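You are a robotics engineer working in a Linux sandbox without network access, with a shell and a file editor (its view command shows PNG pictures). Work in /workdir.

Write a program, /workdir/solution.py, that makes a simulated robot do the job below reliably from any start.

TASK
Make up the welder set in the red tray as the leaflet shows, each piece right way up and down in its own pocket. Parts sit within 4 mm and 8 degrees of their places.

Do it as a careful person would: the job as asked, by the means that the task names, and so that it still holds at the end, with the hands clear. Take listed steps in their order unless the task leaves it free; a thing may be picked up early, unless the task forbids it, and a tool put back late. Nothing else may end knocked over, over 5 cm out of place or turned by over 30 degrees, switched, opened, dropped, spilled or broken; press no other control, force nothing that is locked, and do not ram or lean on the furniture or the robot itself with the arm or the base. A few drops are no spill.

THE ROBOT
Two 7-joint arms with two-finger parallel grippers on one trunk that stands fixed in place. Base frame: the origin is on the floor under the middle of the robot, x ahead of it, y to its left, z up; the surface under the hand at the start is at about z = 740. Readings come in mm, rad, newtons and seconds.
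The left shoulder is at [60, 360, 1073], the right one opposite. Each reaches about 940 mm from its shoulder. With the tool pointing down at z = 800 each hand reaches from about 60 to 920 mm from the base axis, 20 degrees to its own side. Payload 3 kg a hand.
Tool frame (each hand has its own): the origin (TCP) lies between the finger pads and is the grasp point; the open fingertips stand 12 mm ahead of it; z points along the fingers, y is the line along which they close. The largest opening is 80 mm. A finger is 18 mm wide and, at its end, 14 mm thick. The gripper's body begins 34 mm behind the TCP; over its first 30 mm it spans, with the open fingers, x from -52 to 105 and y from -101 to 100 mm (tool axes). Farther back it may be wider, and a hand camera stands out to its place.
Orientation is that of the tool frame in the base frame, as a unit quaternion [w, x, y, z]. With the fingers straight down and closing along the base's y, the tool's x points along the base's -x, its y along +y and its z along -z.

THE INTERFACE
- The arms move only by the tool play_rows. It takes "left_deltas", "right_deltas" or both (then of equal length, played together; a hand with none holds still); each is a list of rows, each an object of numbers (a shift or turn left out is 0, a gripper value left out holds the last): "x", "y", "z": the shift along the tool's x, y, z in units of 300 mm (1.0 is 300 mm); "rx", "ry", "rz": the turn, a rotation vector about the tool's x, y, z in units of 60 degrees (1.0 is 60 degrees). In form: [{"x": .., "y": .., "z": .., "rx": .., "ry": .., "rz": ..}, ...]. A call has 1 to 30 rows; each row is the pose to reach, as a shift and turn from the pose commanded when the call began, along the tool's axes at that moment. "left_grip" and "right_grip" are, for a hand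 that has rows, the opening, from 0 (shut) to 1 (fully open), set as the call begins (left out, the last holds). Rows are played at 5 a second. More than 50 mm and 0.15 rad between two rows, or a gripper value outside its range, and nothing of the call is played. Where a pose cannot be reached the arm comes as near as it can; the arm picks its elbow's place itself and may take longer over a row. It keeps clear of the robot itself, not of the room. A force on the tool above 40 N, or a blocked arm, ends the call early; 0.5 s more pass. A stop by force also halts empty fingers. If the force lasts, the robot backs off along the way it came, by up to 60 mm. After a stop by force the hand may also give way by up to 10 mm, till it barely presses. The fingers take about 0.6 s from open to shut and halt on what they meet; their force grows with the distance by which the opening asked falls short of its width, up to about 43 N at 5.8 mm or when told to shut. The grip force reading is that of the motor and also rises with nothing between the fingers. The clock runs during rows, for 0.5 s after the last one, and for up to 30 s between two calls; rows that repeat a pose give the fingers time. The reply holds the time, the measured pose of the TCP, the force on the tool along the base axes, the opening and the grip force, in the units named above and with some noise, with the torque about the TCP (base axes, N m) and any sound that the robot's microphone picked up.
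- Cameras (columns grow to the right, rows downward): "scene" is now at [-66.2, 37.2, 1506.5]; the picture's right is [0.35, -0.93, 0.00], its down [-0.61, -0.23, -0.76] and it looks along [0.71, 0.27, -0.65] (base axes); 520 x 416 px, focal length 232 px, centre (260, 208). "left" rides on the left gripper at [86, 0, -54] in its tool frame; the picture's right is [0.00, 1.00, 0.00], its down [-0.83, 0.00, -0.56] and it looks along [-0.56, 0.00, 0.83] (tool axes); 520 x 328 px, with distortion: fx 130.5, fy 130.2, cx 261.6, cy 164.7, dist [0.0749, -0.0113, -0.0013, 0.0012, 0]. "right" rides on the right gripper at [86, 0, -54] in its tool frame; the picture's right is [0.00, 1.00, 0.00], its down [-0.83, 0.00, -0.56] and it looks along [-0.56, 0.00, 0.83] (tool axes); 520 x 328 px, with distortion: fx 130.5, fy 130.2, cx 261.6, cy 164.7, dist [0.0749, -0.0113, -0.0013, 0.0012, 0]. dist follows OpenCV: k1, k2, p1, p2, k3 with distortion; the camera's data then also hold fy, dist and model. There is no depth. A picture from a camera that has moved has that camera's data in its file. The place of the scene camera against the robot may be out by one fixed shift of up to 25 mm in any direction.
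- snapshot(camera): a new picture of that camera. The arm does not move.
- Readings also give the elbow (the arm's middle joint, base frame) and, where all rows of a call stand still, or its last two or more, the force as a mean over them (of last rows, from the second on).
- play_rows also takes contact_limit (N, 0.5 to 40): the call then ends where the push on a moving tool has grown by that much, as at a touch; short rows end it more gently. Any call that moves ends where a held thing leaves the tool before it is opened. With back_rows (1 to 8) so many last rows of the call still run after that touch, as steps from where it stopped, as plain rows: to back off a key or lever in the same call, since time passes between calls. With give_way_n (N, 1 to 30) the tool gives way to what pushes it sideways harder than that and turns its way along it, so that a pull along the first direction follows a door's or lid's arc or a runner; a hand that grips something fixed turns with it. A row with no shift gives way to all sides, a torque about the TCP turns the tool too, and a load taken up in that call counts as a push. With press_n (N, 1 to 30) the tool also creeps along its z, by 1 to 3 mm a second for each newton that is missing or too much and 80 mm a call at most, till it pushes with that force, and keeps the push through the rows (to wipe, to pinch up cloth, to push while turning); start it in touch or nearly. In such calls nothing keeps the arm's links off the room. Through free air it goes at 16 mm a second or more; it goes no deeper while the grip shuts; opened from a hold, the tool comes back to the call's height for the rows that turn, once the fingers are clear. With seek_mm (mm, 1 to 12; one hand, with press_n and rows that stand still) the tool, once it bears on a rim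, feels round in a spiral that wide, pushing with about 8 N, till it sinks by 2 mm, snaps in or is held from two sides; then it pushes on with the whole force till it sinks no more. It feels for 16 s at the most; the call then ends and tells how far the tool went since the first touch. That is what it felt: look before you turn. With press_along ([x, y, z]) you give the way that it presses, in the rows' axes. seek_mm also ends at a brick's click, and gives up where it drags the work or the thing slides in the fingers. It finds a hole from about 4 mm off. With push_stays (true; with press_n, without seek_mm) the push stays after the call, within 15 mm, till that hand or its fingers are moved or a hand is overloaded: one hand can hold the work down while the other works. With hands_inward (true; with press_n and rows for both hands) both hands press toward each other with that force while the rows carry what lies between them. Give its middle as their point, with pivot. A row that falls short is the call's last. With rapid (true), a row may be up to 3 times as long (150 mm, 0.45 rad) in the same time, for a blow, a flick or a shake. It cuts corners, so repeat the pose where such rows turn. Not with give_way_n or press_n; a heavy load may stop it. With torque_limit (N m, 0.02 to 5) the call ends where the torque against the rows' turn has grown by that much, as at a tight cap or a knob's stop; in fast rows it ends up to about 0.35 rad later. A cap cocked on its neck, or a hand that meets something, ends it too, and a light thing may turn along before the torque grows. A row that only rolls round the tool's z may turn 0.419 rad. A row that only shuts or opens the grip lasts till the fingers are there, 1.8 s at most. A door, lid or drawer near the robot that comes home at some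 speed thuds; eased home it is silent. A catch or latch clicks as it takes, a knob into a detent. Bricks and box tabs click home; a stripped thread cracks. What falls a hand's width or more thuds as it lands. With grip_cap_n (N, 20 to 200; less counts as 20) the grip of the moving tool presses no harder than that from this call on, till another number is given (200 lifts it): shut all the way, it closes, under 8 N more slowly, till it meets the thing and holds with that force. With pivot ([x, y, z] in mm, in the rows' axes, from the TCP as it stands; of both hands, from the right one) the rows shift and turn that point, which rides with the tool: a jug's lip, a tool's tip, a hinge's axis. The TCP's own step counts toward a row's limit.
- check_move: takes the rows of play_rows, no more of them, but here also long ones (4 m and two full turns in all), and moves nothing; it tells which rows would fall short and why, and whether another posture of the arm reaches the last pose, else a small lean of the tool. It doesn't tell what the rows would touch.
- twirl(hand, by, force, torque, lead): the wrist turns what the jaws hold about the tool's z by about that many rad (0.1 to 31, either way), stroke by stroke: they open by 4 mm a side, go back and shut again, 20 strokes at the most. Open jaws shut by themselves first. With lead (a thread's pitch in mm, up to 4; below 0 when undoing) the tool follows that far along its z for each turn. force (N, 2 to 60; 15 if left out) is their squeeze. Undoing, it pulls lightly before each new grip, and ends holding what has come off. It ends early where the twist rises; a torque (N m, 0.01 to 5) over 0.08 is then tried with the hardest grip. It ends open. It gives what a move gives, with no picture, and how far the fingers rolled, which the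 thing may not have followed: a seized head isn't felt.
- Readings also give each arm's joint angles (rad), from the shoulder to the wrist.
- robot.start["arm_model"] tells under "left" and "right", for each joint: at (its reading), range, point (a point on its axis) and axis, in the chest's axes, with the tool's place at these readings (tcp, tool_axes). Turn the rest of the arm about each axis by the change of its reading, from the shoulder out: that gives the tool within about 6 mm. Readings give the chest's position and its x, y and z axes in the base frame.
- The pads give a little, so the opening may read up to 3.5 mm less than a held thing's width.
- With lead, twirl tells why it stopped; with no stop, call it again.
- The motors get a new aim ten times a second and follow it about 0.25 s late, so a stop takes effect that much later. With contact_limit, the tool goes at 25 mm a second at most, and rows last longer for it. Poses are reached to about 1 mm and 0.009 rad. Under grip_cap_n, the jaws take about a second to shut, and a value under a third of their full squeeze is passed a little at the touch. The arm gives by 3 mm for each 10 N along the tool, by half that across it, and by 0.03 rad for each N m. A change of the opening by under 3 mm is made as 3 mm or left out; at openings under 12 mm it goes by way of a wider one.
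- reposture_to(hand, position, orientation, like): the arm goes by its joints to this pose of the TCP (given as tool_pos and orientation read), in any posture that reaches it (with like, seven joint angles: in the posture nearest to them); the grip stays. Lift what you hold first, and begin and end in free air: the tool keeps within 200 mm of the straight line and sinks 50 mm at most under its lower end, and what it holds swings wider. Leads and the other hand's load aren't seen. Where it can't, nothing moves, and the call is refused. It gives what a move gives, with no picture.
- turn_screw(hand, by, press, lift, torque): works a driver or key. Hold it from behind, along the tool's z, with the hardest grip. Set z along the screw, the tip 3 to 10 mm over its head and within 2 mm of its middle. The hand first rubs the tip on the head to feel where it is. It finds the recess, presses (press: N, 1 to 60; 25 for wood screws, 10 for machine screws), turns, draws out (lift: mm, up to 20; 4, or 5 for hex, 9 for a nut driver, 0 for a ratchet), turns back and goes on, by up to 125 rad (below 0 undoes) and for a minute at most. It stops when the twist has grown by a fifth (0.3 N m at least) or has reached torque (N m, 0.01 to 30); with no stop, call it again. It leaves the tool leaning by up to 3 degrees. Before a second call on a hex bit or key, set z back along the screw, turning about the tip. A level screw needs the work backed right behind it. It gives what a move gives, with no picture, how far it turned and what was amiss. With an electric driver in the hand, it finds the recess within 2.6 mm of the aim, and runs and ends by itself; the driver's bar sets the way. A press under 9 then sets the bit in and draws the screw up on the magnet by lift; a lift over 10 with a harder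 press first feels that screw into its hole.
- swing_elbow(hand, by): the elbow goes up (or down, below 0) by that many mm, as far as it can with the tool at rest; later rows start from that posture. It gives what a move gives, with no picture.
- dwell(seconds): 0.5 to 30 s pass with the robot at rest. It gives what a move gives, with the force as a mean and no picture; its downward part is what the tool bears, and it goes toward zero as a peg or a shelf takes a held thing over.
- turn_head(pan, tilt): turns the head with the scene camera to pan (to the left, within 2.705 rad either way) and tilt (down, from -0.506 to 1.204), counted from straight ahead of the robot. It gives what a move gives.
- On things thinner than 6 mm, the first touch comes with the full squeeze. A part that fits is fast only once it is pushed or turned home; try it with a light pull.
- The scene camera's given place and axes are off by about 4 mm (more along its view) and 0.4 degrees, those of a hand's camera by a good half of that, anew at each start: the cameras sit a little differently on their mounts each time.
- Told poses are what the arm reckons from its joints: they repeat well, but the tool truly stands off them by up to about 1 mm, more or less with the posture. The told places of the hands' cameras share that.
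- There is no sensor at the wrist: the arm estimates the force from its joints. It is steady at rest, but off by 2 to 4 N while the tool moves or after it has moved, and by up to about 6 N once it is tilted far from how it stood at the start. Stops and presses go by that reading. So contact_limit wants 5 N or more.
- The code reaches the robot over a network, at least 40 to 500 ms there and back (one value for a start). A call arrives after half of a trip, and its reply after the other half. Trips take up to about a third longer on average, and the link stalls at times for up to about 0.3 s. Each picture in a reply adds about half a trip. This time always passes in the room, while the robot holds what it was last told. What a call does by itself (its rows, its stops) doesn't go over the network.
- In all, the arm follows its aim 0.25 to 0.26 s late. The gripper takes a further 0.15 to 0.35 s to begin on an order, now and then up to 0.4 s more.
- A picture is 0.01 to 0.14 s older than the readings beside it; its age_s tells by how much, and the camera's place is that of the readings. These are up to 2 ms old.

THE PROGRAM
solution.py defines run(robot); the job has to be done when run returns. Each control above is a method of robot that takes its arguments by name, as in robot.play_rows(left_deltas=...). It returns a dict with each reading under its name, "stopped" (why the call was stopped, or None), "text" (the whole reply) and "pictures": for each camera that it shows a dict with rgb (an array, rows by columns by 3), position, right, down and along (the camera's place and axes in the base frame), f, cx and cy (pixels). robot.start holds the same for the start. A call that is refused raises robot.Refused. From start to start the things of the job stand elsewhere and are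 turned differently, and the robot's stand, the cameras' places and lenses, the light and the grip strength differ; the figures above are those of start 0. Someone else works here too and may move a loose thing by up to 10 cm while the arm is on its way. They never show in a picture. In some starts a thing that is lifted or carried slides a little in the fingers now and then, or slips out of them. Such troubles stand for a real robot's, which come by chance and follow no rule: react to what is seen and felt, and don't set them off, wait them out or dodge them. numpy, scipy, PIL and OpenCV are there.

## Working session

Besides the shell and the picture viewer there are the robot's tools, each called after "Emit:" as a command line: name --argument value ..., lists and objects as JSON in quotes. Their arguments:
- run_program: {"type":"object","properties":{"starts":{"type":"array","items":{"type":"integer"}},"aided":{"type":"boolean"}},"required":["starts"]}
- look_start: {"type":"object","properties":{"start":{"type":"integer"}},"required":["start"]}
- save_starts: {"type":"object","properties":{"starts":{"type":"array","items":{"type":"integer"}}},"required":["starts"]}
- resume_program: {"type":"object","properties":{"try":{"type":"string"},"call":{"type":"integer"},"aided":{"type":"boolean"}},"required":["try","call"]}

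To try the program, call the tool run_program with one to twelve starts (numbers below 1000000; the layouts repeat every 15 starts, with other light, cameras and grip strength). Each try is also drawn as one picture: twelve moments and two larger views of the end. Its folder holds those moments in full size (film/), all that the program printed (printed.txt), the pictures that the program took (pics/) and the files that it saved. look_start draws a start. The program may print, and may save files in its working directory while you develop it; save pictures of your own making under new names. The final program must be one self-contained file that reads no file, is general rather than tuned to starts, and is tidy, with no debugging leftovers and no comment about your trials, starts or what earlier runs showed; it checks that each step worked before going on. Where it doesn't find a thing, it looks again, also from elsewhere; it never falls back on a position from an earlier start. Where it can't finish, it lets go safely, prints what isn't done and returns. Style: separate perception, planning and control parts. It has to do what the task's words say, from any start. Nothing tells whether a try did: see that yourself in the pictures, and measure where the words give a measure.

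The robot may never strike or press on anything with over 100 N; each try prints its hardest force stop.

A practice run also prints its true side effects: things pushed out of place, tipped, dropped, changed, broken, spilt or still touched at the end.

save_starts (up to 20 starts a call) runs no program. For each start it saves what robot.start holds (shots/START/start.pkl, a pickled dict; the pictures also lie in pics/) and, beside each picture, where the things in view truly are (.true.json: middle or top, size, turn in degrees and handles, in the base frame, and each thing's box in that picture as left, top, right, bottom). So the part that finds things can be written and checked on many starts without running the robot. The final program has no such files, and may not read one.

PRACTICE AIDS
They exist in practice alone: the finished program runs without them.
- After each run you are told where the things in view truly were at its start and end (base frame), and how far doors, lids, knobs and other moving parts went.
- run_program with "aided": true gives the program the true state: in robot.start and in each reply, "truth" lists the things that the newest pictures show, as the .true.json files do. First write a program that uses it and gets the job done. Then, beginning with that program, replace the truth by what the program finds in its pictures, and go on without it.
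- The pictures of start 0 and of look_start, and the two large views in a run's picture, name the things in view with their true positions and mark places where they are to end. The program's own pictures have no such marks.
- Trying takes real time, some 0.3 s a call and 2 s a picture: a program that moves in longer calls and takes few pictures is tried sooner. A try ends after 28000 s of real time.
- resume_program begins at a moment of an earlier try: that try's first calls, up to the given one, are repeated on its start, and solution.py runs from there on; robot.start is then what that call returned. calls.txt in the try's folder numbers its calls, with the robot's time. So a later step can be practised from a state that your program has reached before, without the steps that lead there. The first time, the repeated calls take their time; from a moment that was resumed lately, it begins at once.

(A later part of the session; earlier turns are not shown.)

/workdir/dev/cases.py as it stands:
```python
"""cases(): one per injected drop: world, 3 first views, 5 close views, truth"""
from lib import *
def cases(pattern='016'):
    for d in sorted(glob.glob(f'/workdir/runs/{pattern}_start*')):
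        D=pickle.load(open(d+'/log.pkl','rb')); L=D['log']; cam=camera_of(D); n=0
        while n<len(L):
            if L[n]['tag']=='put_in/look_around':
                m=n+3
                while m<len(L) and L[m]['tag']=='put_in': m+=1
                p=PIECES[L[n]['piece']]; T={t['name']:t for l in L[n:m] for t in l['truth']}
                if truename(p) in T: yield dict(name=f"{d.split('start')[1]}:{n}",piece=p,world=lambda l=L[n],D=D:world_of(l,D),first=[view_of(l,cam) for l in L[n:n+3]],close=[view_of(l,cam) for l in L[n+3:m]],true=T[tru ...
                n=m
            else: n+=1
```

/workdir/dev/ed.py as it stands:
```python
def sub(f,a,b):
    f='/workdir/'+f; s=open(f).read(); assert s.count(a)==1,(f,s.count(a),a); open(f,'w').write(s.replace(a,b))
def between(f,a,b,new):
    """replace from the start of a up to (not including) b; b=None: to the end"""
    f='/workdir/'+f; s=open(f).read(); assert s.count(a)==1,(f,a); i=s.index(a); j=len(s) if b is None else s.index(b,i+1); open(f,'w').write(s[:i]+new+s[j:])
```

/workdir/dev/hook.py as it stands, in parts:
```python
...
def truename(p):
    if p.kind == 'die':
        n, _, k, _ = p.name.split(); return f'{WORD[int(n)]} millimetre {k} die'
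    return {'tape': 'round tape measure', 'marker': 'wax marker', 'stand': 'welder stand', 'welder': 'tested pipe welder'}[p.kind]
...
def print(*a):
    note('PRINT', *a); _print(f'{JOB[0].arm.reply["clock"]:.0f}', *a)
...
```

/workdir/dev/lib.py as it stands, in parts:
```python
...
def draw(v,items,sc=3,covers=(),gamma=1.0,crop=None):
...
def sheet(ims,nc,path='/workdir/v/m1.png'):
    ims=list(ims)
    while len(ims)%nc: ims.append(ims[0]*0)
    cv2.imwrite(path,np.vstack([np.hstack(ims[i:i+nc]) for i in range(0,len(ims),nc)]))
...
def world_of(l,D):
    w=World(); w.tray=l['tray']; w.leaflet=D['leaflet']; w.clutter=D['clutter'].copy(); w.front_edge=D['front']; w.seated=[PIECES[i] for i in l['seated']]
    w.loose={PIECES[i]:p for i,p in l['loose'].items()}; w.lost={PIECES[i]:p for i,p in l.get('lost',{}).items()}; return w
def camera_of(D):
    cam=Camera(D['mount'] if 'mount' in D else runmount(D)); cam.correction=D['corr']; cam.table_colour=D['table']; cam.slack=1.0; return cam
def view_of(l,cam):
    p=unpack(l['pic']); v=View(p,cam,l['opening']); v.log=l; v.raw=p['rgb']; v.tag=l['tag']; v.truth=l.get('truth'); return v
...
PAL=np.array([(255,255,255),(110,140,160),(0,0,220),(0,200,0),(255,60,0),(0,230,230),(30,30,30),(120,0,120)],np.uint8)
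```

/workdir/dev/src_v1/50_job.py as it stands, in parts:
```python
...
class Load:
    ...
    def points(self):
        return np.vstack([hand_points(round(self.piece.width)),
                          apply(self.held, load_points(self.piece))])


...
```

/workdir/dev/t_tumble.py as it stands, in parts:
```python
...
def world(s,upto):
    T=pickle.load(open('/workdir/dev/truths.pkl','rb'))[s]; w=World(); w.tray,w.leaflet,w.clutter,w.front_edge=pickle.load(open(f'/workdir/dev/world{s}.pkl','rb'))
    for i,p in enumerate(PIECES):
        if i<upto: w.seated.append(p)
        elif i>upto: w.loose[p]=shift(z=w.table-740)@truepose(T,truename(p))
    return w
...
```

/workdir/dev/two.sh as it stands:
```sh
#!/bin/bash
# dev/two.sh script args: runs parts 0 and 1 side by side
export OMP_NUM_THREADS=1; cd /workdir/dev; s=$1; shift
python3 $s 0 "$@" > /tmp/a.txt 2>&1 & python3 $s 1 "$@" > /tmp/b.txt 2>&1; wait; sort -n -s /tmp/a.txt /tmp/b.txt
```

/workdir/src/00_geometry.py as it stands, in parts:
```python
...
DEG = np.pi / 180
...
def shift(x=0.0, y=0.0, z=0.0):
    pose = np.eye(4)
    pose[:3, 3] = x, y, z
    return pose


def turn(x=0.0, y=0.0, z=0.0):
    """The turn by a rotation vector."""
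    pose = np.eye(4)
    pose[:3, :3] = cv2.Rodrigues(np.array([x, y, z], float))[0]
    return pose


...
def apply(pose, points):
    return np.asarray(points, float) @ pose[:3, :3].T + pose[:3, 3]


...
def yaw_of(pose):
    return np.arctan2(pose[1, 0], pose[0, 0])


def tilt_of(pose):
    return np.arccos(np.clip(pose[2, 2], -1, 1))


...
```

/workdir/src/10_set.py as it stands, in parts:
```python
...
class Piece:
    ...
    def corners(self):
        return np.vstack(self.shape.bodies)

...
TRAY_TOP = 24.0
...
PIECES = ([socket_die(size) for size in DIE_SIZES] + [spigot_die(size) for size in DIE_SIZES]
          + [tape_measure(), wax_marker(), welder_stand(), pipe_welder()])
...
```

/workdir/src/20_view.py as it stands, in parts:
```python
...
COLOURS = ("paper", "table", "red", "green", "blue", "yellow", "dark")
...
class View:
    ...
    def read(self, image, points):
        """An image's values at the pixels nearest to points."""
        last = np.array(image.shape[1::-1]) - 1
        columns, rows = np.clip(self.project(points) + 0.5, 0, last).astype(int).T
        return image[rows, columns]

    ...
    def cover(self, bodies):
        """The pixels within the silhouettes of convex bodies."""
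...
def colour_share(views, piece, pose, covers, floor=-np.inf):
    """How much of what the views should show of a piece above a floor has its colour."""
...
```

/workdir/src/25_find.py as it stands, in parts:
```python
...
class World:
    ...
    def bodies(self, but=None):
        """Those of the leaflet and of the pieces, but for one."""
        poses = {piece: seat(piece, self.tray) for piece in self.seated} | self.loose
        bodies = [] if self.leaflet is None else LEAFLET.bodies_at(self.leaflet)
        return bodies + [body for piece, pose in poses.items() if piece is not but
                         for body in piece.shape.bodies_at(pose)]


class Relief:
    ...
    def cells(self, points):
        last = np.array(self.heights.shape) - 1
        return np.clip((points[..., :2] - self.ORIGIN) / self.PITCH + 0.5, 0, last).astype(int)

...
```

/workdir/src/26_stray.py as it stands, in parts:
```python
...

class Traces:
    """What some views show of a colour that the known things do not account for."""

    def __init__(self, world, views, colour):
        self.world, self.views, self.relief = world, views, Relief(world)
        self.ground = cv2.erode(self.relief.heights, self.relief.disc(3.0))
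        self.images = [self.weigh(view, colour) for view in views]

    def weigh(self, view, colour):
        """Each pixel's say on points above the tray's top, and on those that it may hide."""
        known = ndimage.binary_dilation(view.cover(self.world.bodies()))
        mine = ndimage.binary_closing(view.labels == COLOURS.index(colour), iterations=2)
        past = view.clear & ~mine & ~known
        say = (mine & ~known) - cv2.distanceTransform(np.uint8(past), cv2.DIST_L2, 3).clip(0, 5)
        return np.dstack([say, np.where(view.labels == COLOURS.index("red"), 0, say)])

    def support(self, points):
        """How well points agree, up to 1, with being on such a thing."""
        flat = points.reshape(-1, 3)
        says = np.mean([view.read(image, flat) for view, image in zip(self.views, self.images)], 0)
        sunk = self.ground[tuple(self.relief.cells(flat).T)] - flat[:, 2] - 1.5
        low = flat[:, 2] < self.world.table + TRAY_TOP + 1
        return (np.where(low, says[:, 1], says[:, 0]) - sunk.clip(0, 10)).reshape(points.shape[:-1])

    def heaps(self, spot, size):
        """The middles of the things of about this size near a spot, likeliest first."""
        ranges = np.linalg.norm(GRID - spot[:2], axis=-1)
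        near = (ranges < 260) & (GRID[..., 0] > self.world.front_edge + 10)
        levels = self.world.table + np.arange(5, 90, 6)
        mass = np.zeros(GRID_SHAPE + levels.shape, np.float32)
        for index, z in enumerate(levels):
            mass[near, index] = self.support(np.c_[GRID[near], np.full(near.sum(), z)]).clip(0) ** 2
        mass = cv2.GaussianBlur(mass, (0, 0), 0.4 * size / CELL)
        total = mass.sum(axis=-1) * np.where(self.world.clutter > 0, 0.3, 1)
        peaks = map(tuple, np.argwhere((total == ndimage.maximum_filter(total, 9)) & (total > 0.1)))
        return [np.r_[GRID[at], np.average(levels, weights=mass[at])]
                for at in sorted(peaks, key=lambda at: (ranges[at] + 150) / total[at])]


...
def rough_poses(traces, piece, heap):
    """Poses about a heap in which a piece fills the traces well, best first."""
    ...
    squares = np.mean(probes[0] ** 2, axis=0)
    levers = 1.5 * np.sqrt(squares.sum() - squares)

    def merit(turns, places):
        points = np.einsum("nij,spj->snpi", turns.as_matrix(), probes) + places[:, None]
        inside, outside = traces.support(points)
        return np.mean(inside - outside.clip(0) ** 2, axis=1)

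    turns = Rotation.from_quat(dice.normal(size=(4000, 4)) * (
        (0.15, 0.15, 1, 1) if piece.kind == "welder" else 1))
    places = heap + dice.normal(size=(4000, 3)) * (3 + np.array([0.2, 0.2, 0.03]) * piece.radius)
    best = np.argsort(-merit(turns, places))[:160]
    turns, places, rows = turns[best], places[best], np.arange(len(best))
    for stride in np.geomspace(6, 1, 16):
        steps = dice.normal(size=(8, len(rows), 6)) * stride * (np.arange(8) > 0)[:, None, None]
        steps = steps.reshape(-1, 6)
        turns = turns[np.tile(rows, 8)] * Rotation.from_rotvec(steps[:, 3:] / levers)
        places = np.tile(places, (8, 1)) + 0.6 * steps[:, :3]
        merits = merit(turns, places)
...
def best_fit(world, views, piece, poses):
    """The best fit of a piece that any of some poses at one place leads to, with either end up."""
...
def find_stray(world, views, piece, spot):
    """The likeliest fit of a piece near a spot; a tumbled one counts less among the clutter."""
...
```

View /workdir/v/m1.png

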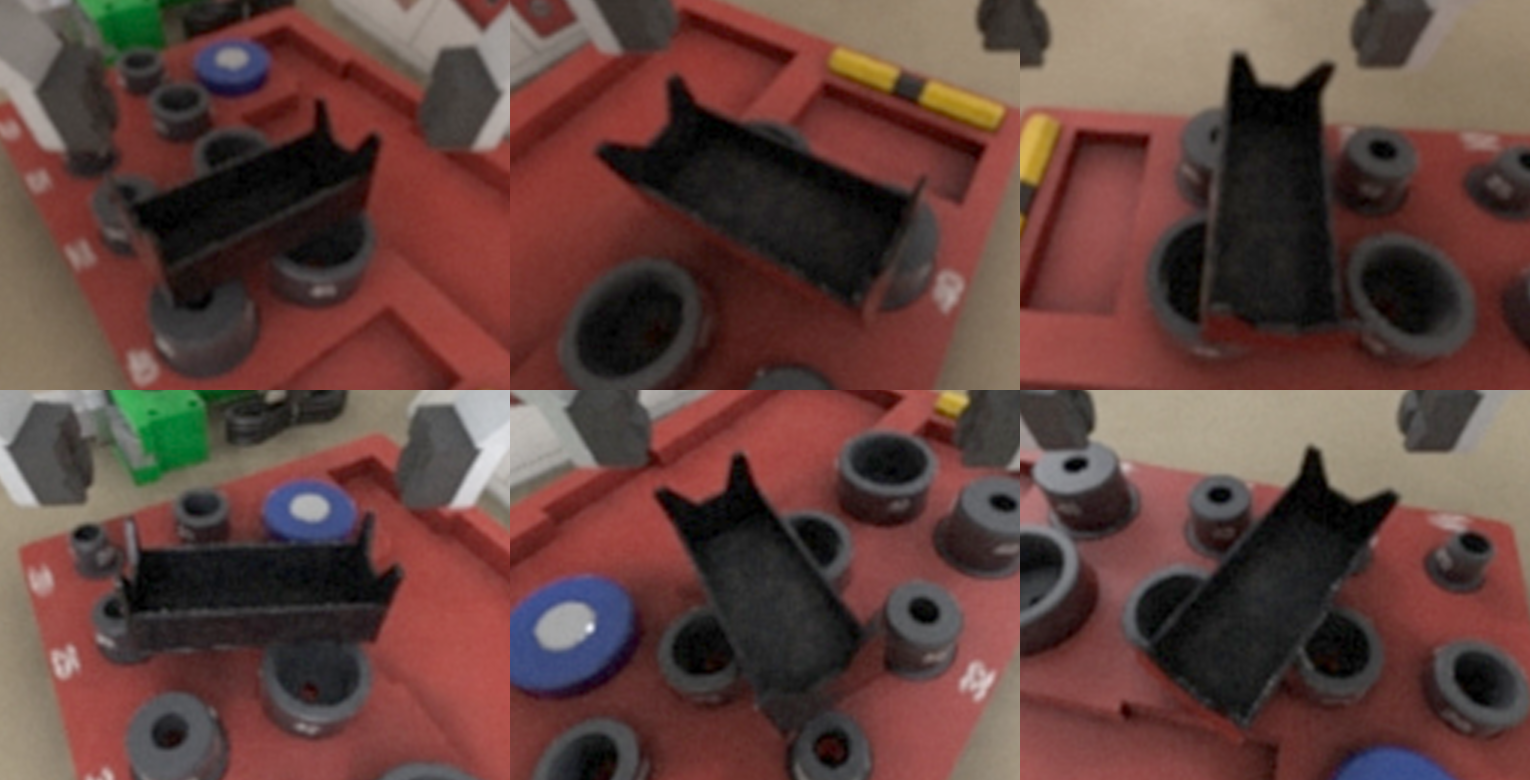

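```bash
cd /workdir/dev; cat t_stray.py; cat > t_o.py <<'E'
from lib import *
ims=[]
for run,idx in (('023_start18',(104,105,106)),('023_start20',(144,145,146))):
    D=pickle.load(open(f'/workdir/runs/{run}/log.pkl','rb')); cam=camera_of(D)
    V=[view_of(D['log'][i],cam) for i in idx]; w=world_of(D['log'][idx[0]],D); p=PIECES[10]; spot=w.lost[p]
    t=[t for t in V[0].truth if t['name']=='welder stand'][0]; print(t,'front',w.front_edge)
    tr=Traces(w,V,'dark'); H=tr.heaps(spot,35); print('heaps',np.array(H[:6]))
    true=shift(*t['centre'])@turn(z=t['yaw']*DEG)@shift(z=-19)
    for poses in [rough_poses(tr,p,h) for h in H[:3]]+[[true]]:
        print([ (apply(q,(0,0,19)).round().tolist(),round(tilt_of(q)/DEG)) for q in poses[:5]])
        f=best_fit(w,V,p,poses); print('  ->',apply(f.pose,(0,0,19)),round(tilt_of(f.pose)/DEG),round(f.score,2),f.count,round(colour_share(V,p,f.pose,w.bodies()),2))
    for v in V:
        ims.append(draw(v,[(p.shape,f.pose)],3,w.bodies(),gamma=.7,crop=(t['centre'],170,130)))
    for v in V:
        v.raw=PAL[v.labels][...,::-1]; ims.append(draw(v,[],3,crop=(t['centre'],170,130)))
sheet(ims,3)
E
python3 t_o.py
```

```text
from cases import *
import lib
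k=-1; part=int(sys.argv[1]); mode=sys.argv[2]; only=set(map(int,sys.argv[3:])); exec(os.environ.get('X',''),lib.__dict__)
for c in cases():
    if not c['close'] and mode!='flat' or c['close'] and mode=='flat': continue
    k+=1
    if k%2!=part or (only and k not in only): continue
    w,p,t=c['world'](),c['piece'],c['true']; views={'3':c['first'],'flat':c['first'],'8':c['first']+c['close'],'c':c['close'][::2],'6':c['first']+c['close'][::2],'5':c['close']}[mode]; t0=time.time()
    f=find_stray(w,views,p,w.lost[p]); cen=(p.corners.min(0)+p.corners.max(0))/2
    if not f: print(k,p.name,'NONE'); continue
    e=np.linalg.norm(apply(f.pose,cen)-t['centre']); ok=e<4 and (p.kind=='marker' or abs(tilt_of(f.pose)/DEG-t['tilt'])<7)
    print(f'{k:2d} {"ok " if ok else "BAD"} {p.name[:12]:12s} t{t["tilt"]:<3} z{t["centre"][2]:.0f} {f.score:.2f}/{f.count} e{e:.0f} t{tilt_of(f.pose)/DEG:.0f} {time.time()-t0:.0f}s',flush=True)
{'name': 'welder stand', 'centre': [571.0, 345.0, 809.0], 'size': [40.0, 96.0, 38.0], 'yaw': -85.0, 'tilt': 6, 'foot_top_z': [786.0, 832.0]} front 201.0
heaps [[549.   348.   797.66]
 [603.   354.   802.75]
 [336.   330.   806.9 ]
 [339.   366.   809.16]
 [354.   201.   812.61]]
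[([556.0, 400.0, 793.0], 152), ([551.0, 396.0, 787.0], 179), ([569.0, 389.0, 807.0], 121), ([554.0, 390.0, 802.0], 69), ([555.0, 392.0, 804.0], 40)]
  -> [572.5  359.87 800.38] 59 0.24 194 0.59
[([583.0, 400.0, 813.0], 24), ([591.0, 337.0, 820.0], 134), ([579.0, 401.0, 805.0], 116), ([581.0, 334.0, 824.0], 70), ([586.0, 356.0, 834.0], 56)]
  -> [568.62 353.86 788.83] 109 0.24 133 0.7
[([314.0, 359.0, 811.0], 22), ([329.0, 326.0, 820.0], 21), ([318.0, 325.0, 815.0], 19), ([307.0, 343.0, 813.0], 18), ([338.0, 331.0, 823.0], 23)]
  -> [313.98 362.73 808.55] 22 0.73 33 0.75
[([571.0, 345.0, 809.0], 0)]
  -> [570.44 344.3  808.15] 5 0.6 202 0.75
{'name': 'welder stand', 'centre': [578.0, 410.0, 804.0], 'size': [40.0, 96.0, 38.0], 'yaw': -106.0, 'tilt': 8, 'foot_top_z': [780.0, 828.0]} front 204.0
heaps [[552.   414.   790.09]
 [603.   408.   790.29]
 [339.   414.   809.18]
 [345.   354.   809.34]
 [615.   606.   768.21]]
[([579.0, 422.0, 817.0], 58), ([592.0, 370.0, 804.0], 42), ([578.0, 442.0, 803.0], 29), ([574.0, 371.0, 793.0], 41), ([581.0, 416.0, 783.0], 86)]
  -> [578.79 410.46 804.82] 6 0.71 198 0.88
[([593.0, 429.0, 786.0], 157), ([573.0, 365.0, 787.0], 137), ([569.0, 398.0, 789.0], 77), ([601.0, 415.0, 794.0], 38), ([574.0, 358.0, 798.0], 10)]
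  -> [573.89 403.97 796.3 ] 89 0.34 183 0.89
[([331.0, 384.0, 818.0], 20), ([320.0, 384.0, 815.0], 34), ([323.0, 404.0, 813.0], 23), ([311.0, 402.0, 810.0], 20), ([315.0, 398.0, 815.0], 16)]
  -> [332.02 388.12 816.7 ] 17 0.74 31 0.8
[([578.0, 410.0, 804.0], 0)]
  -> [578.79 410.46 804.82] 6 0.71 198 0.88
```

View /workdir/v/m1.png

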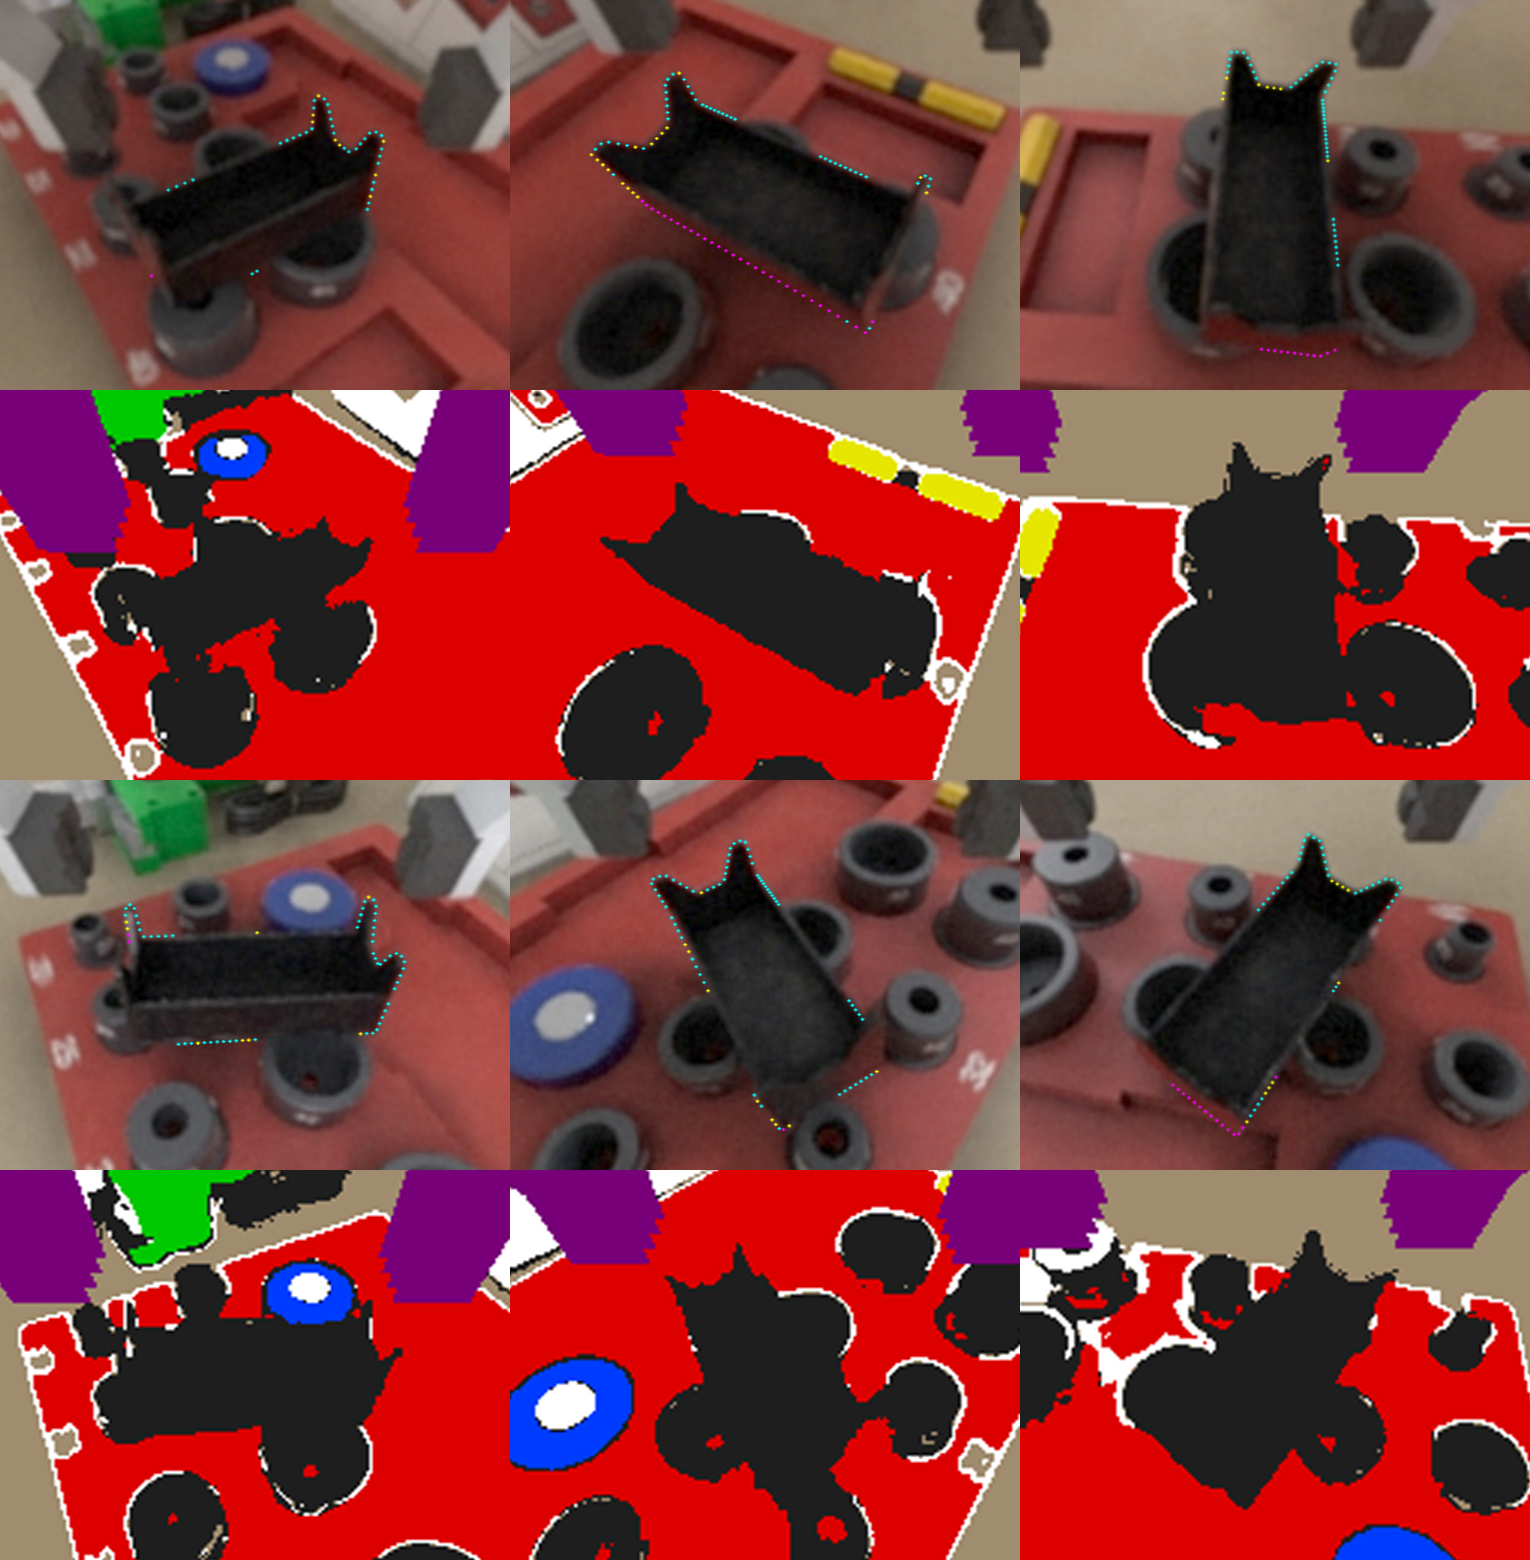

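```bash
cd /workdir/dev; cat cases.py; time ./two.sh t_stray.py 3 > /tmp/base3.txt; grep -c ok /tmp/base3.txt; grep BAD /tmp/base3.txt
```

```text
"""cases(): one per injected drop: world, 3 first views, 5 close views, truth"""
from lib import *
def cases(pattern='016'):
    for d in sorted(glob.glob(f'/workdir/runs/{pattern}_start*')):
        D=pickle.load(open(d+'/log.pkl','rb')); L=D['log']; cam=camera_of(D); n=0
        while n<len(L):
            if L[n]['tag']=='put_in/look_around':
                m=n+3
                while m<len(L) and L[m]['tag']=='put_in': m+=1
                p=PIECES[L[n]['piece']]; T={t['name']:t for l in L[n:m] for t in l['truth']}
                if truename(p) in T: yield dict(name=f"{d.split('start')[1]}:{n}",piece=p,world=lambda l=L[n],D=D:world_of(l,D),first=[view_of(l,cam) for l in L[n:n+3]],close=[view_of(l,cam) for l in L[n+3:m]],true=T[truename(p)],T=T,log=L[n])
                n=m
            else: n+=1
26
 0 BAD 20 mm socket t90  z766 0.47/150 e7 t118 6s
10 BAD pipe welder  t8   z798 0.32/658 e19 t9 5s
19 BAD 20 mm spigot t100 z766 0.51/117 e3 t108 7s
25 BAD 20 mm spigot t100 z762 0.46/134 e4 t64 7s
27 BAD welder stand t26  z779 0.38/121 e40 t63 7s
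30 BAD 40 mm socket t52  z787 0.35/220 e5 t60 6s
real	1m39.697s
user	3m12.794s
sys	0m2.988s
```

```bash
cd /workdir/dev; cat >> cases.py <<'E'
def cases2(pattern='023'):
    for d in sorted(glob.glob(f'/workdir/runs/{pattern}_start*')):
        D=pickle.load(open(d+'/log.pkl','rb')); L=D['log']; cam=camera_of(D); n=0; seen=[]
        while n<len(L):
            if L[n]['tag'].endswith('look_for_strays/look_around'):
                m=n
                while m<len(L) and m<n+6 and L[m]['tag']==L[n]['tag']: m+=1
                p=PIECES[L[n]['piece']]; T={t['name']:t for l in L[n:m] for t in l['truth']}; t=T.get(truename(p))
                if t and L[n]['piece'] in L[n]['lost'] and not any(q is p and np.linalg.norm(np.subtract(c,t['centre']))<4 for q,c in seen) and np.linalg.norm(L[n]['lost'][L[n]['piece']][:2]-t['centre'][:2])<200:
                    seen.append((p,t['centre']))
                    yield dict(name=f"{d.split('start')[1]}:{n}",piece=p,world=lambda l=L[n],D=D:world_of(l,D),first=[view_of(l,cam) for l in L[n:n+3]],close=[view_of(l,cam) for l in L[n+3:m]],true=t,T=T,log=L[n])
                while m<len(L) and L[m]['tag']==L[n]['tag']: m+=1
                n=m
            else: n+=1
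E
sed -e 's/for c in cases():/for c in cases2():/' -e '/if not c\[.close.\] and mode/d' t_stray.py > t_stray2.py; time ./two.sh t_stray2.py 3 | tee /tmp/base23.txt
```

```text
 0 ok  25 mm socket t0   z779 0.71/240 e2 t0 4s
 1 ok  25 mm spigot t0   z801 0.82/109 e1 t0 7s
 2 ok  tape measure t180 z751 0.67/151 e1 t180 2s
 3 ok  25 mm socket t0   z755 0.78/225 e1 t0 7s
 4 ok  32 mm socket t90  z762 0.47/154 e1 t90 6s
 5 ok  32 mm socket t0   z756 0.76/272 e1 t0 7s
 6 ok  40 mm socket t0   z782 0.64/371 e1 t0 6s
 7 ok  20 mm spigot t100 z760 0.59/131 e2 t97 6s
 8 ok  20 mm spigot t0   z755 0.66/135 e1 t0 7s
 9 BAD welder stand t6   z809 0.40/33 e258 t22 8s
10 BAD pipe welder  t18  z793 -0.20/234 e67 t169 5s
11 ok  32 mm spigot t13  z775 0.45/193 e1 t16 7s
12 ok  32 mm spigot t0   z757 0.48/177 e2 t0 8s
13 ok  32 mm spigot t0   z757 0.51/174 e1 t0 8s
14 ok  40 mm spigot t17  z779 0.72/221 e1 t14 7s
15 ok  32 mm socket t0   z768 0.62/288 e1 t0 7s
16 ok  20 mm spigot t100 z752 0.64/110 e1 t98 7s
17 ok  20 mm spigot t0   z755 0.70/136 e1 t0 7s
18 ok  25 mm spigot t0   z780 0.70/159 e1 t0 7s
19 ok  25 mm spigot t61  z774 0.66/151 e1 t60 7s
20 ok  25 mm spigot t0   z756 0.78/152 e0 t0 7s
21 ok  32 mm spigot t0   z757 0.77/171 e1 t0 8s
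22 ok  40 mm spigot t0   z783 0.64/205 e0 t0 7s
23 ok  tape measure t180 z775 0.83/186 e1 t180 2s
24 ok  tape measure t0   z751 0.67/222 e1 t0 6s
25 ok  wax marker   t145 z766 0.80/198 e3 t8 4s
26 ok  wax marker   t135 z748 0.83/191 e2 t0 4s
27 ok  welder stand t8   z804 0.71/198 e1 t6 8s
28 ok  pipe welder  t12  z800 0.72/694 e1 t12 14s
29 BAD 32 mm spigot t17  z776 0.24/196 e8 t44 6s
30 ok  32 mm spigot t0   z757 0.76/174 e0 t0 7s
31 BAD welder stand t40  z791 0.52/163 e8 t19 7s
32 ok  20 mm socket t90  z764 0.77/138 e2 t88 6s
33 ok  20 mm socket t0   z754 0.83/189 e1 t0 7s
34 ok  25 mm socket t29  z769 0.76/229 e1 t30 6s
35 ok  32 mm socket t49  z778 0.67/257 e1 t49 6s
36 ok  40 mm socket t90  z766 0.79/214 e2 t89 7s
37 ok  40 mm socket t0   z758 0.82/330 e1 t0 7s
38 ok  32 mm spigot t0   z781 0.68/200 e1 t0 7s
39 ok  40 mm spigot t21  z775 0.68/222 e1 t21 7s
40 ok  wax marker   t37  z783 0.72/110 e2 t37 2s
41 BAD welder stand t90  z777 0.51/281 e4 t113 7s
42 ok  welder stand t0   z759 0.86/297 e1 t0 7s
real	2m21.802s
user	4m36.759s
sys	0m3.787s
```

```bash
cd /workdir/dev; python3 - <<'E'
from ed import *
between('src/26_stray.py','    def weigh(self','    def heaps','''    def weigh(self, view, colour):
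        """Each pixel's say on points above the tray's top, and on those that it may hide.

        Red says little against a point, as shiny faces mirror the tray.
        """
        known = ndimage.binary_dilation(view.cover(self.world.bodies()))
        mine = ndimage.binary_closing(view.labels == COLOURS.index(colour), iterations=2)
        past, red = view.clear & ~mine & ~known, view.labels == COLOURS.index("red")
        against = cv2.distanceTransform(np.uint8(past), cv2.DIST_L2, 3) * np.where(red, SOFT, 1)
        say = (mine & ~known) - against.clip(0, 5)
        return np.dstack([say, np.where(red, 0, say)])

    def heights(self, points):
        """How far points are above what lies under them."""
        return points[..., 2] - self.ground[tuple(np.moveaxis(self.relief.cells(points), -1, 0))]

    def support(self, points):
        """How well points agree, up to 1, with being on such a thing."""
        flat = points.reshape(-1, 3)
        says = np.mean([view.read(image, flat) for view, image in zip(self.views, self.images)], 0)
        low = flat[:, 2] < self.world.table + TRAY_TOP + 1
        say = np.where(low, says[:, 1], says[:, 0]).reshape(points.shape[:-1])
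        return say + (self.heights(points) + 1.5).clip(-10, 0)

''')
sub('src/26_stray.py','class Traces:','SOFT, UPR, FLO = 0.3, 0.3, 0.02\nclass Traces:')
sub('src/26_stray.py','''        return np.mean(inside - outside.clip(0) ** 2, axis=1)
''','''        afloat = traces.heights(points[1]).min(axis=1) - 8
        return np.mean(inside - outside.clip(0) ** 2, axis=1) - FLO * afloat.clip(0)
''')
sub('src/26_stray.py','''    turns = Rotation.from_quat(dice.normal(size=(4000, 4)) * (
        (0.15, 0.15, 1, 1) if piece.kind == "welder" else 1))
''','''    upright = dice.uniform(size=(4000, 1)) < (1 if piece.kind == "welder" else UPR)
    turns = Rotation.from_quat(dice.normal(size=(4000, 4)) * np.where(upright, (0.12, 0.12, 1, 1), 1))
''')
E
cat > t_stray3.py <<'E'
from cases import *
import lib
part=int(sys.argv[1]); exec(os.environ.get('X',''),lib.__dict__); mode=sys.argv[2]; kinds=sys.argv[3:]
allc=[c for c in cases() if c['close']]+list(cases2())
for k,c in [(k,c) for k,c in enumerate(allc) if c['piece'].kind in kinds or str(k) in kinds][part::2]:
    w,p,t=c['world'](),c['piece'],c['true']; views=c['first']+(c['close'][::2] if k<32 else c['close'])*(mode=='6'); t0=time.time()
    f=find_stray(w,views,p,w.lost[p]); cen=(p.corners.min(0)+p.corners.max(0))/2
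    e=np.linalg.norm(apply(f.pose,cen)-t['centre']); ok=e<4 and (p.kind=='marker' or abs(tilt_of(f.pose)/DEG-t['tilt'])<7)
    print(f'{k:2d} {"ok " if ok else "BAD"} {c["name"]} {p.name[:12]:12s} t{t["tilt"]:<3} z{t["centre"][2]:.0f} {f.score:.2f}/{f.count} e{e:.0f} t{tilt_of(f.pose)/DEG:.0f} {time.time()-t0:.0f}s',flush=True)
E
for X in 'SOFT,UPR,FLO=1,0,0' 'SOFT,UPR,FLO=.3,.3,.02' 'SOFT,UPR,FLO=.15,.3,.02'; do echo $X; X=$X ./two.sh t_stray3.py 3 stand welder; done
```

```text
SOFT,UPR,FLO=1,0,0
 3 BAD 31:152 welder stand t34  z782 0.42/291 e4 t43 8s
 4 ok  31:165 pipe welder  t5   z808 0.73/724 e2 t5 12s
10 BAD 33:180 pipe welder  t8   z798 -0.17/236 e65 t159 5s
16 ok  35:195 pipe welder  t16  z792 0.73/715 e3 t16 12s
23 BAD 36:203 pipe welder  t23  z795 0.43/703 e13 t4 8s
27 BAD 39:153 welder stand t26  z779 0.34/153 e34 t148 7s
41 BAD 18:104 welder stand t6   z809 0.38/29 e237 t23 7s
42 BAD 18:119 pipe welder  t18  z793 -0.20/194 e69 t168 5s
59 BAD 20:144 welder stand t8   z804 0.40/36 e264 t22 7s
60 ok  20:230 pipe welder  t12  z800 0.72/693 e1 t12 12s
63 BAD 20:302 welder stand t40  z791 0.37/243 e15 t99 7s
73 BAD 28:170 welder stand t90  z777 0.51/281 e4 t113 6s
74 ok  28:179 welder stand t0   z759 0.86/297 e1 t0 7s
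SOFT,UPR,FLO=.3,.3,.02
 3 BAD 31:152 welder stand t34  z782 0.45/51 e249 t25 7s
 4 ok  31:165 pipe welder  t5   z808 0.73/724 e2 t5 11s
10 BAD 33:180 pipe welder  t8   z798 -0.01/171 e61 t168 5s
16 ok  35:195 pipe welder  t16  z792 0.73/715 e3 t16 12s
23 ok  36:203 pipe welder  t23  z795 0.72/658 e1 t23 8s
27 BAD 39:153 welder stand t26  z779 0.26/41 e206 t8 7s
41 ok  18:104 welder stand t6   z809 0.60/202 e1 t5 7s
42 BAD 18:119 pipe welder  t18  z793 -0.31/218 e69 t160 5s
59 ok  20:144 welder stand t8   z804 0.71/198 e1 t6 7s
60 ok  20:230 pipe welder  t12  z800 0.72/694 e1 t12 12s
63 ok  20:302 welder stand t40  z791 0.60/173 e1 t41 7s
73 BAD 28:170 welder stand t90  z777 0.48/276 e1 t14 6s
74 ok  28:179 welder stand t0   z759 0.86/297 e1 t0 6s
SOFT,UPR,FLO=.15,.3,.02
 3 BAD 31:152 welder stand t34  z782 0.45/51 e249 t25 7s
 4 ok  31:165 pipe welder  t5   z808 0.73/724 e2 t5 12s
10 BAD 33:180 pipe welder  t8   z798 -0.12/199 e61 t155 4s
16 ok  35:195 pipe welder  t16  z792 0.73/715 e3 t16 14s
23 ok  36:203 pipe welder  t23  z795 0.72/658 e1 t23 9s
27 BAD 39:153 welder stand t26  z779 0.33/141 e35 t103 7s
41 ok  18:104 welder stand t6   z809 0.60/202 e1 t5 8s
42 BAD 18:119 pipe welder  t18  z793 -0.37/266 e82 t149 6s
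59 ok  20:144 welder stand t8   z804 0.72/197 e1 t6 8s
60 ok  20:230 pipe welder  t12  z800 0.72/693 e1 t12 14s
63 BAD 20:302 welder stand t40  z791 0.49/166 e11 t18 7s
73 BAD 28:170 welder stand t90  z777 0.42/316 e4 t57 8s
74 ok  28:179 welder stand t0   z759 0.86/297 e1 t0 8s
```

```bash
cd /workdir/dev; cat > t_o.py <<'E'
from cases import *
allc=[c for c in cases() if c['close']]+list(cases2()); ims=[]
for k in map(int,sys.argv[1:]):
    c=allc[k]; w,p,t,V=c['world'](),c['piece'],c['true'],c['first']; cen=(p.corners.min(0)+p.corners.max(0))/2
    print(k,t,'spot',w.lost[p]); tr=Traces(w,V,p.colour); H=tr.heaps(w.lost[p],min(p.radius,35)); print('heaps',np.array(H[:4]).round().tolist())
    true=shift(*t['centre'])@turn(z=t['yaw']*DEG)@shift(*-cen)
    for poses in [rough_poses(tr,p,h) for h in H[:3]]+[[true]]:
        print([ (apply(q,cen).round().tolist(),round(tilt_of(q)/DEG),round(yaw_of(q)/DEG)) for q in poses[:4]])
        f=best_fit(w,V,p,poses); print('  ->',apply(f.pose,cen),round(tilt_of(f.pose)/DEG),round(f.score,2),f.count,round(colour_share(V,p,f.pose,w.bodies()),2))
    s=2 if p.kind=='welder' else 1
    for v in V: ims.append(draw(v,[],3 if s==1 else 2,gamma=.7,crop=(t['centre'],*((170,110) if s==1 else (255,165)))))
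sheet(ims,3)
E
python3 t_o.py 10 42 3 27 73
```

```text
10 {'name': 'tested pipe welder', 'centre': [684.0, 440.0, 798.0], 'size': [289.0, 104.0, 56.0], 'yaw': -81.0, 'tilt': 8, 'foot_top_z': [755.0, 841.0]} spot [671.89 430.8  794.78]
heaps [[699.0, 471.0, 784.0]]
[([734.0, 457.0, 794.0], 16, 50), ([741.0, 440.0, 810.0], 32, 47), ([730.0, 444.0, 807.0], 12, 41), ([736.0, 437.0, 804.0], 14, 48)]
  -> [739.62 451.61 775.97] 168 0.33 171 0.25
[([684.0, 440.0, 798.0], 0, -81)]
  -> [683.69 439.09 797.43] 8 0.73 688 0.94
42 {'name': 'tested pipe welder', 'centre': [673.0, 416.0, 793.0], 'size': [289.0, 104.0, 56.0], 'yaw': -84.0, 'tilt': 18, 'foot_top_z': [735.0, 851.0]} spot [668.57 402.88 803.69]
heaps [[690.0, 447.0, 781.0]]
[([714.0, 418.0, 799.0], 22, 36), ([740.0, 385.0, 791.0], 13, -76), ([723.0, 413.0, 793.0], 11, 33), ([740.0, 420.0, 791.0], 7, -75)]
  -> [740.31 413.81 779.8 ] 160 0.16 218 0.13
[([673.0, 416.0, 793.0], 0, -84)]
  -> [672.58 415.29 793.62] 18 0.73 725 0.93
3 {'name': 'welder stand', 'centre': [487.0, 471.0, 782.0], 'size': [40.0, 96.0, 38.0], 'yaw': -95.0, 'tilt': 34, 'foot_top_z': [740.0, 825.0]} spot [513.25 452.23 811.18]
heaps [[489.0, 471.0, 772.0], [534.0, 588.0, 764.0], [300.0, 366.0, 802.0], [276.0, 435.0, 793.0]]
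[([517.0, 441.0, 788.0], 79, -69), ([516.0, 439.0, 797.0], 58, -96), ([545.0, 463.0, 797.0], 40, -120), ([527.0, 462.0, 776.0], 28, -119)]
  -> [524.   460.12 777.27] 154 0.24 238 0.6
[([575.0, 602.0, 779.0], 43, -53), ([581.0, 604.0, 779.0], 32, 96), ([552.0, 612.0, 783.0], 28, -36), ([579.0, 602.0, 782.0], 51, -94)]
  -> [552.44 619.18 766.32] 4 0.27 113 0.86
[([248.0, 337.0, 791.0], 33, 111), ([258.0, 339.0, 789.0], 102, -156), ([243.0, 393.0, 788.0], 49, 65), ([253.0, 348.0, 797.0], 39, 115)]
  -> [253.65 384.14 785.5 ] 25 0.53 51 0.88
[([487.0, 471.0, 782.0], 0, -95)]
  -> [489.12 469.68 777.38] 30 0.53 265 0.92
27 {'name': 'welder stand', 'centre': [607.0, 589.0, 779.0], 'size': [40.0, 96.0, 38.0], 'yaw': 92.0, 'tilt': 26, 'foot_top_z': [752.0, 806.0]} spot [609.38 568.78 810.61]
heaps [[603.0, 588.0, 776.0], [654.0, 651.0, 764.0], [627.0, 360.0, 767.0], [378.0, 528.0, 818.0]]
[([606.0, 626.0, 775.0], 92, 65), ([621.0, 612.0, 783.0], 21, -64), ([621.0, 624.0, 780.0], 109, 117), ([608.0, 616.0, 782.0], 61, 24)]
  -> [608.45 618.45 774.81] 42 0.23 122 0.96
[([666.0, 629.0, 786.0], 4, -82), ([632.0, 616.0, 785.0], 57, 115), ([668.0, 613.0, 783.0], 88, -115), ([659.0, 613.0, 783.0], 20, -61)]
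  -> [651.16 647.54 772.53] 109 0.1 10 0.57
[([596.0, 364.0, 777.0], 89, 34), ([594.0, 372.0, 783.0], 11, 97), ([599.0, 379.0, 780.0], 18, 74), ([603.0, 328.0, 771.0], 7, 119)]
  -> [598.14 383.56 783.37] 8 0.64 41 0.43
[([607.0, 589.0, 779.0], 0, 92)]
  -> [607.11 590.45 776.97] 21 0.73 174 0.93
73 {'name': 'welder stand', 'centre': [504.0, 260.0, 777.0], 'size': [40.0, 96.0, 38.0], 'yaw': -178.0, 'tilt': 90, 'foot_top_z': [750.0, 804.0]} spot [504.89 276.36 807.84]
heaps [[495.0, 264.0, 781.0], [297.0, 159.0, 815.0], [270.0, 279.0, 791.0], [591.0, 60.0, 811.0]]
[([506.0, 269.0, 770.0], 97, 74), ([494.0, 300.0, 786.0], 20, 6), ([494.0, 301.0, 780.0], 4, 12), ([507.0, 256.0, 775.0], 22, -83)]
  -> [503.37 259.98 777.02] 14 0.5 276 0.58
[([242.0, 156.0, 794.0], 109, -56), ([238.0, 150.0, 800.0], 69, 58), ([246.0, 149.0, 798.0], 41, 91), ([252.0, 149.0, 800.0], 97, 164)]
  -> [255.02 157.45 802.13] 99 0.38 46 0.95
[([236.0, 279.0, 783.0], 27, 96), ([238.0, 280.0, 788.0], 97, -14), ([242.0, 293.0, 788.0], 28, -106), ([226.0, 299.0, 780.0], 25, 38)]
  -> [229.01 300.9  775.63] 28 0.38 60 0.89
[([504.0, 260.0, 777.0], 0, -178)]
  -> [503.   269.49 778.77] 177 0.09 155 0.41
```

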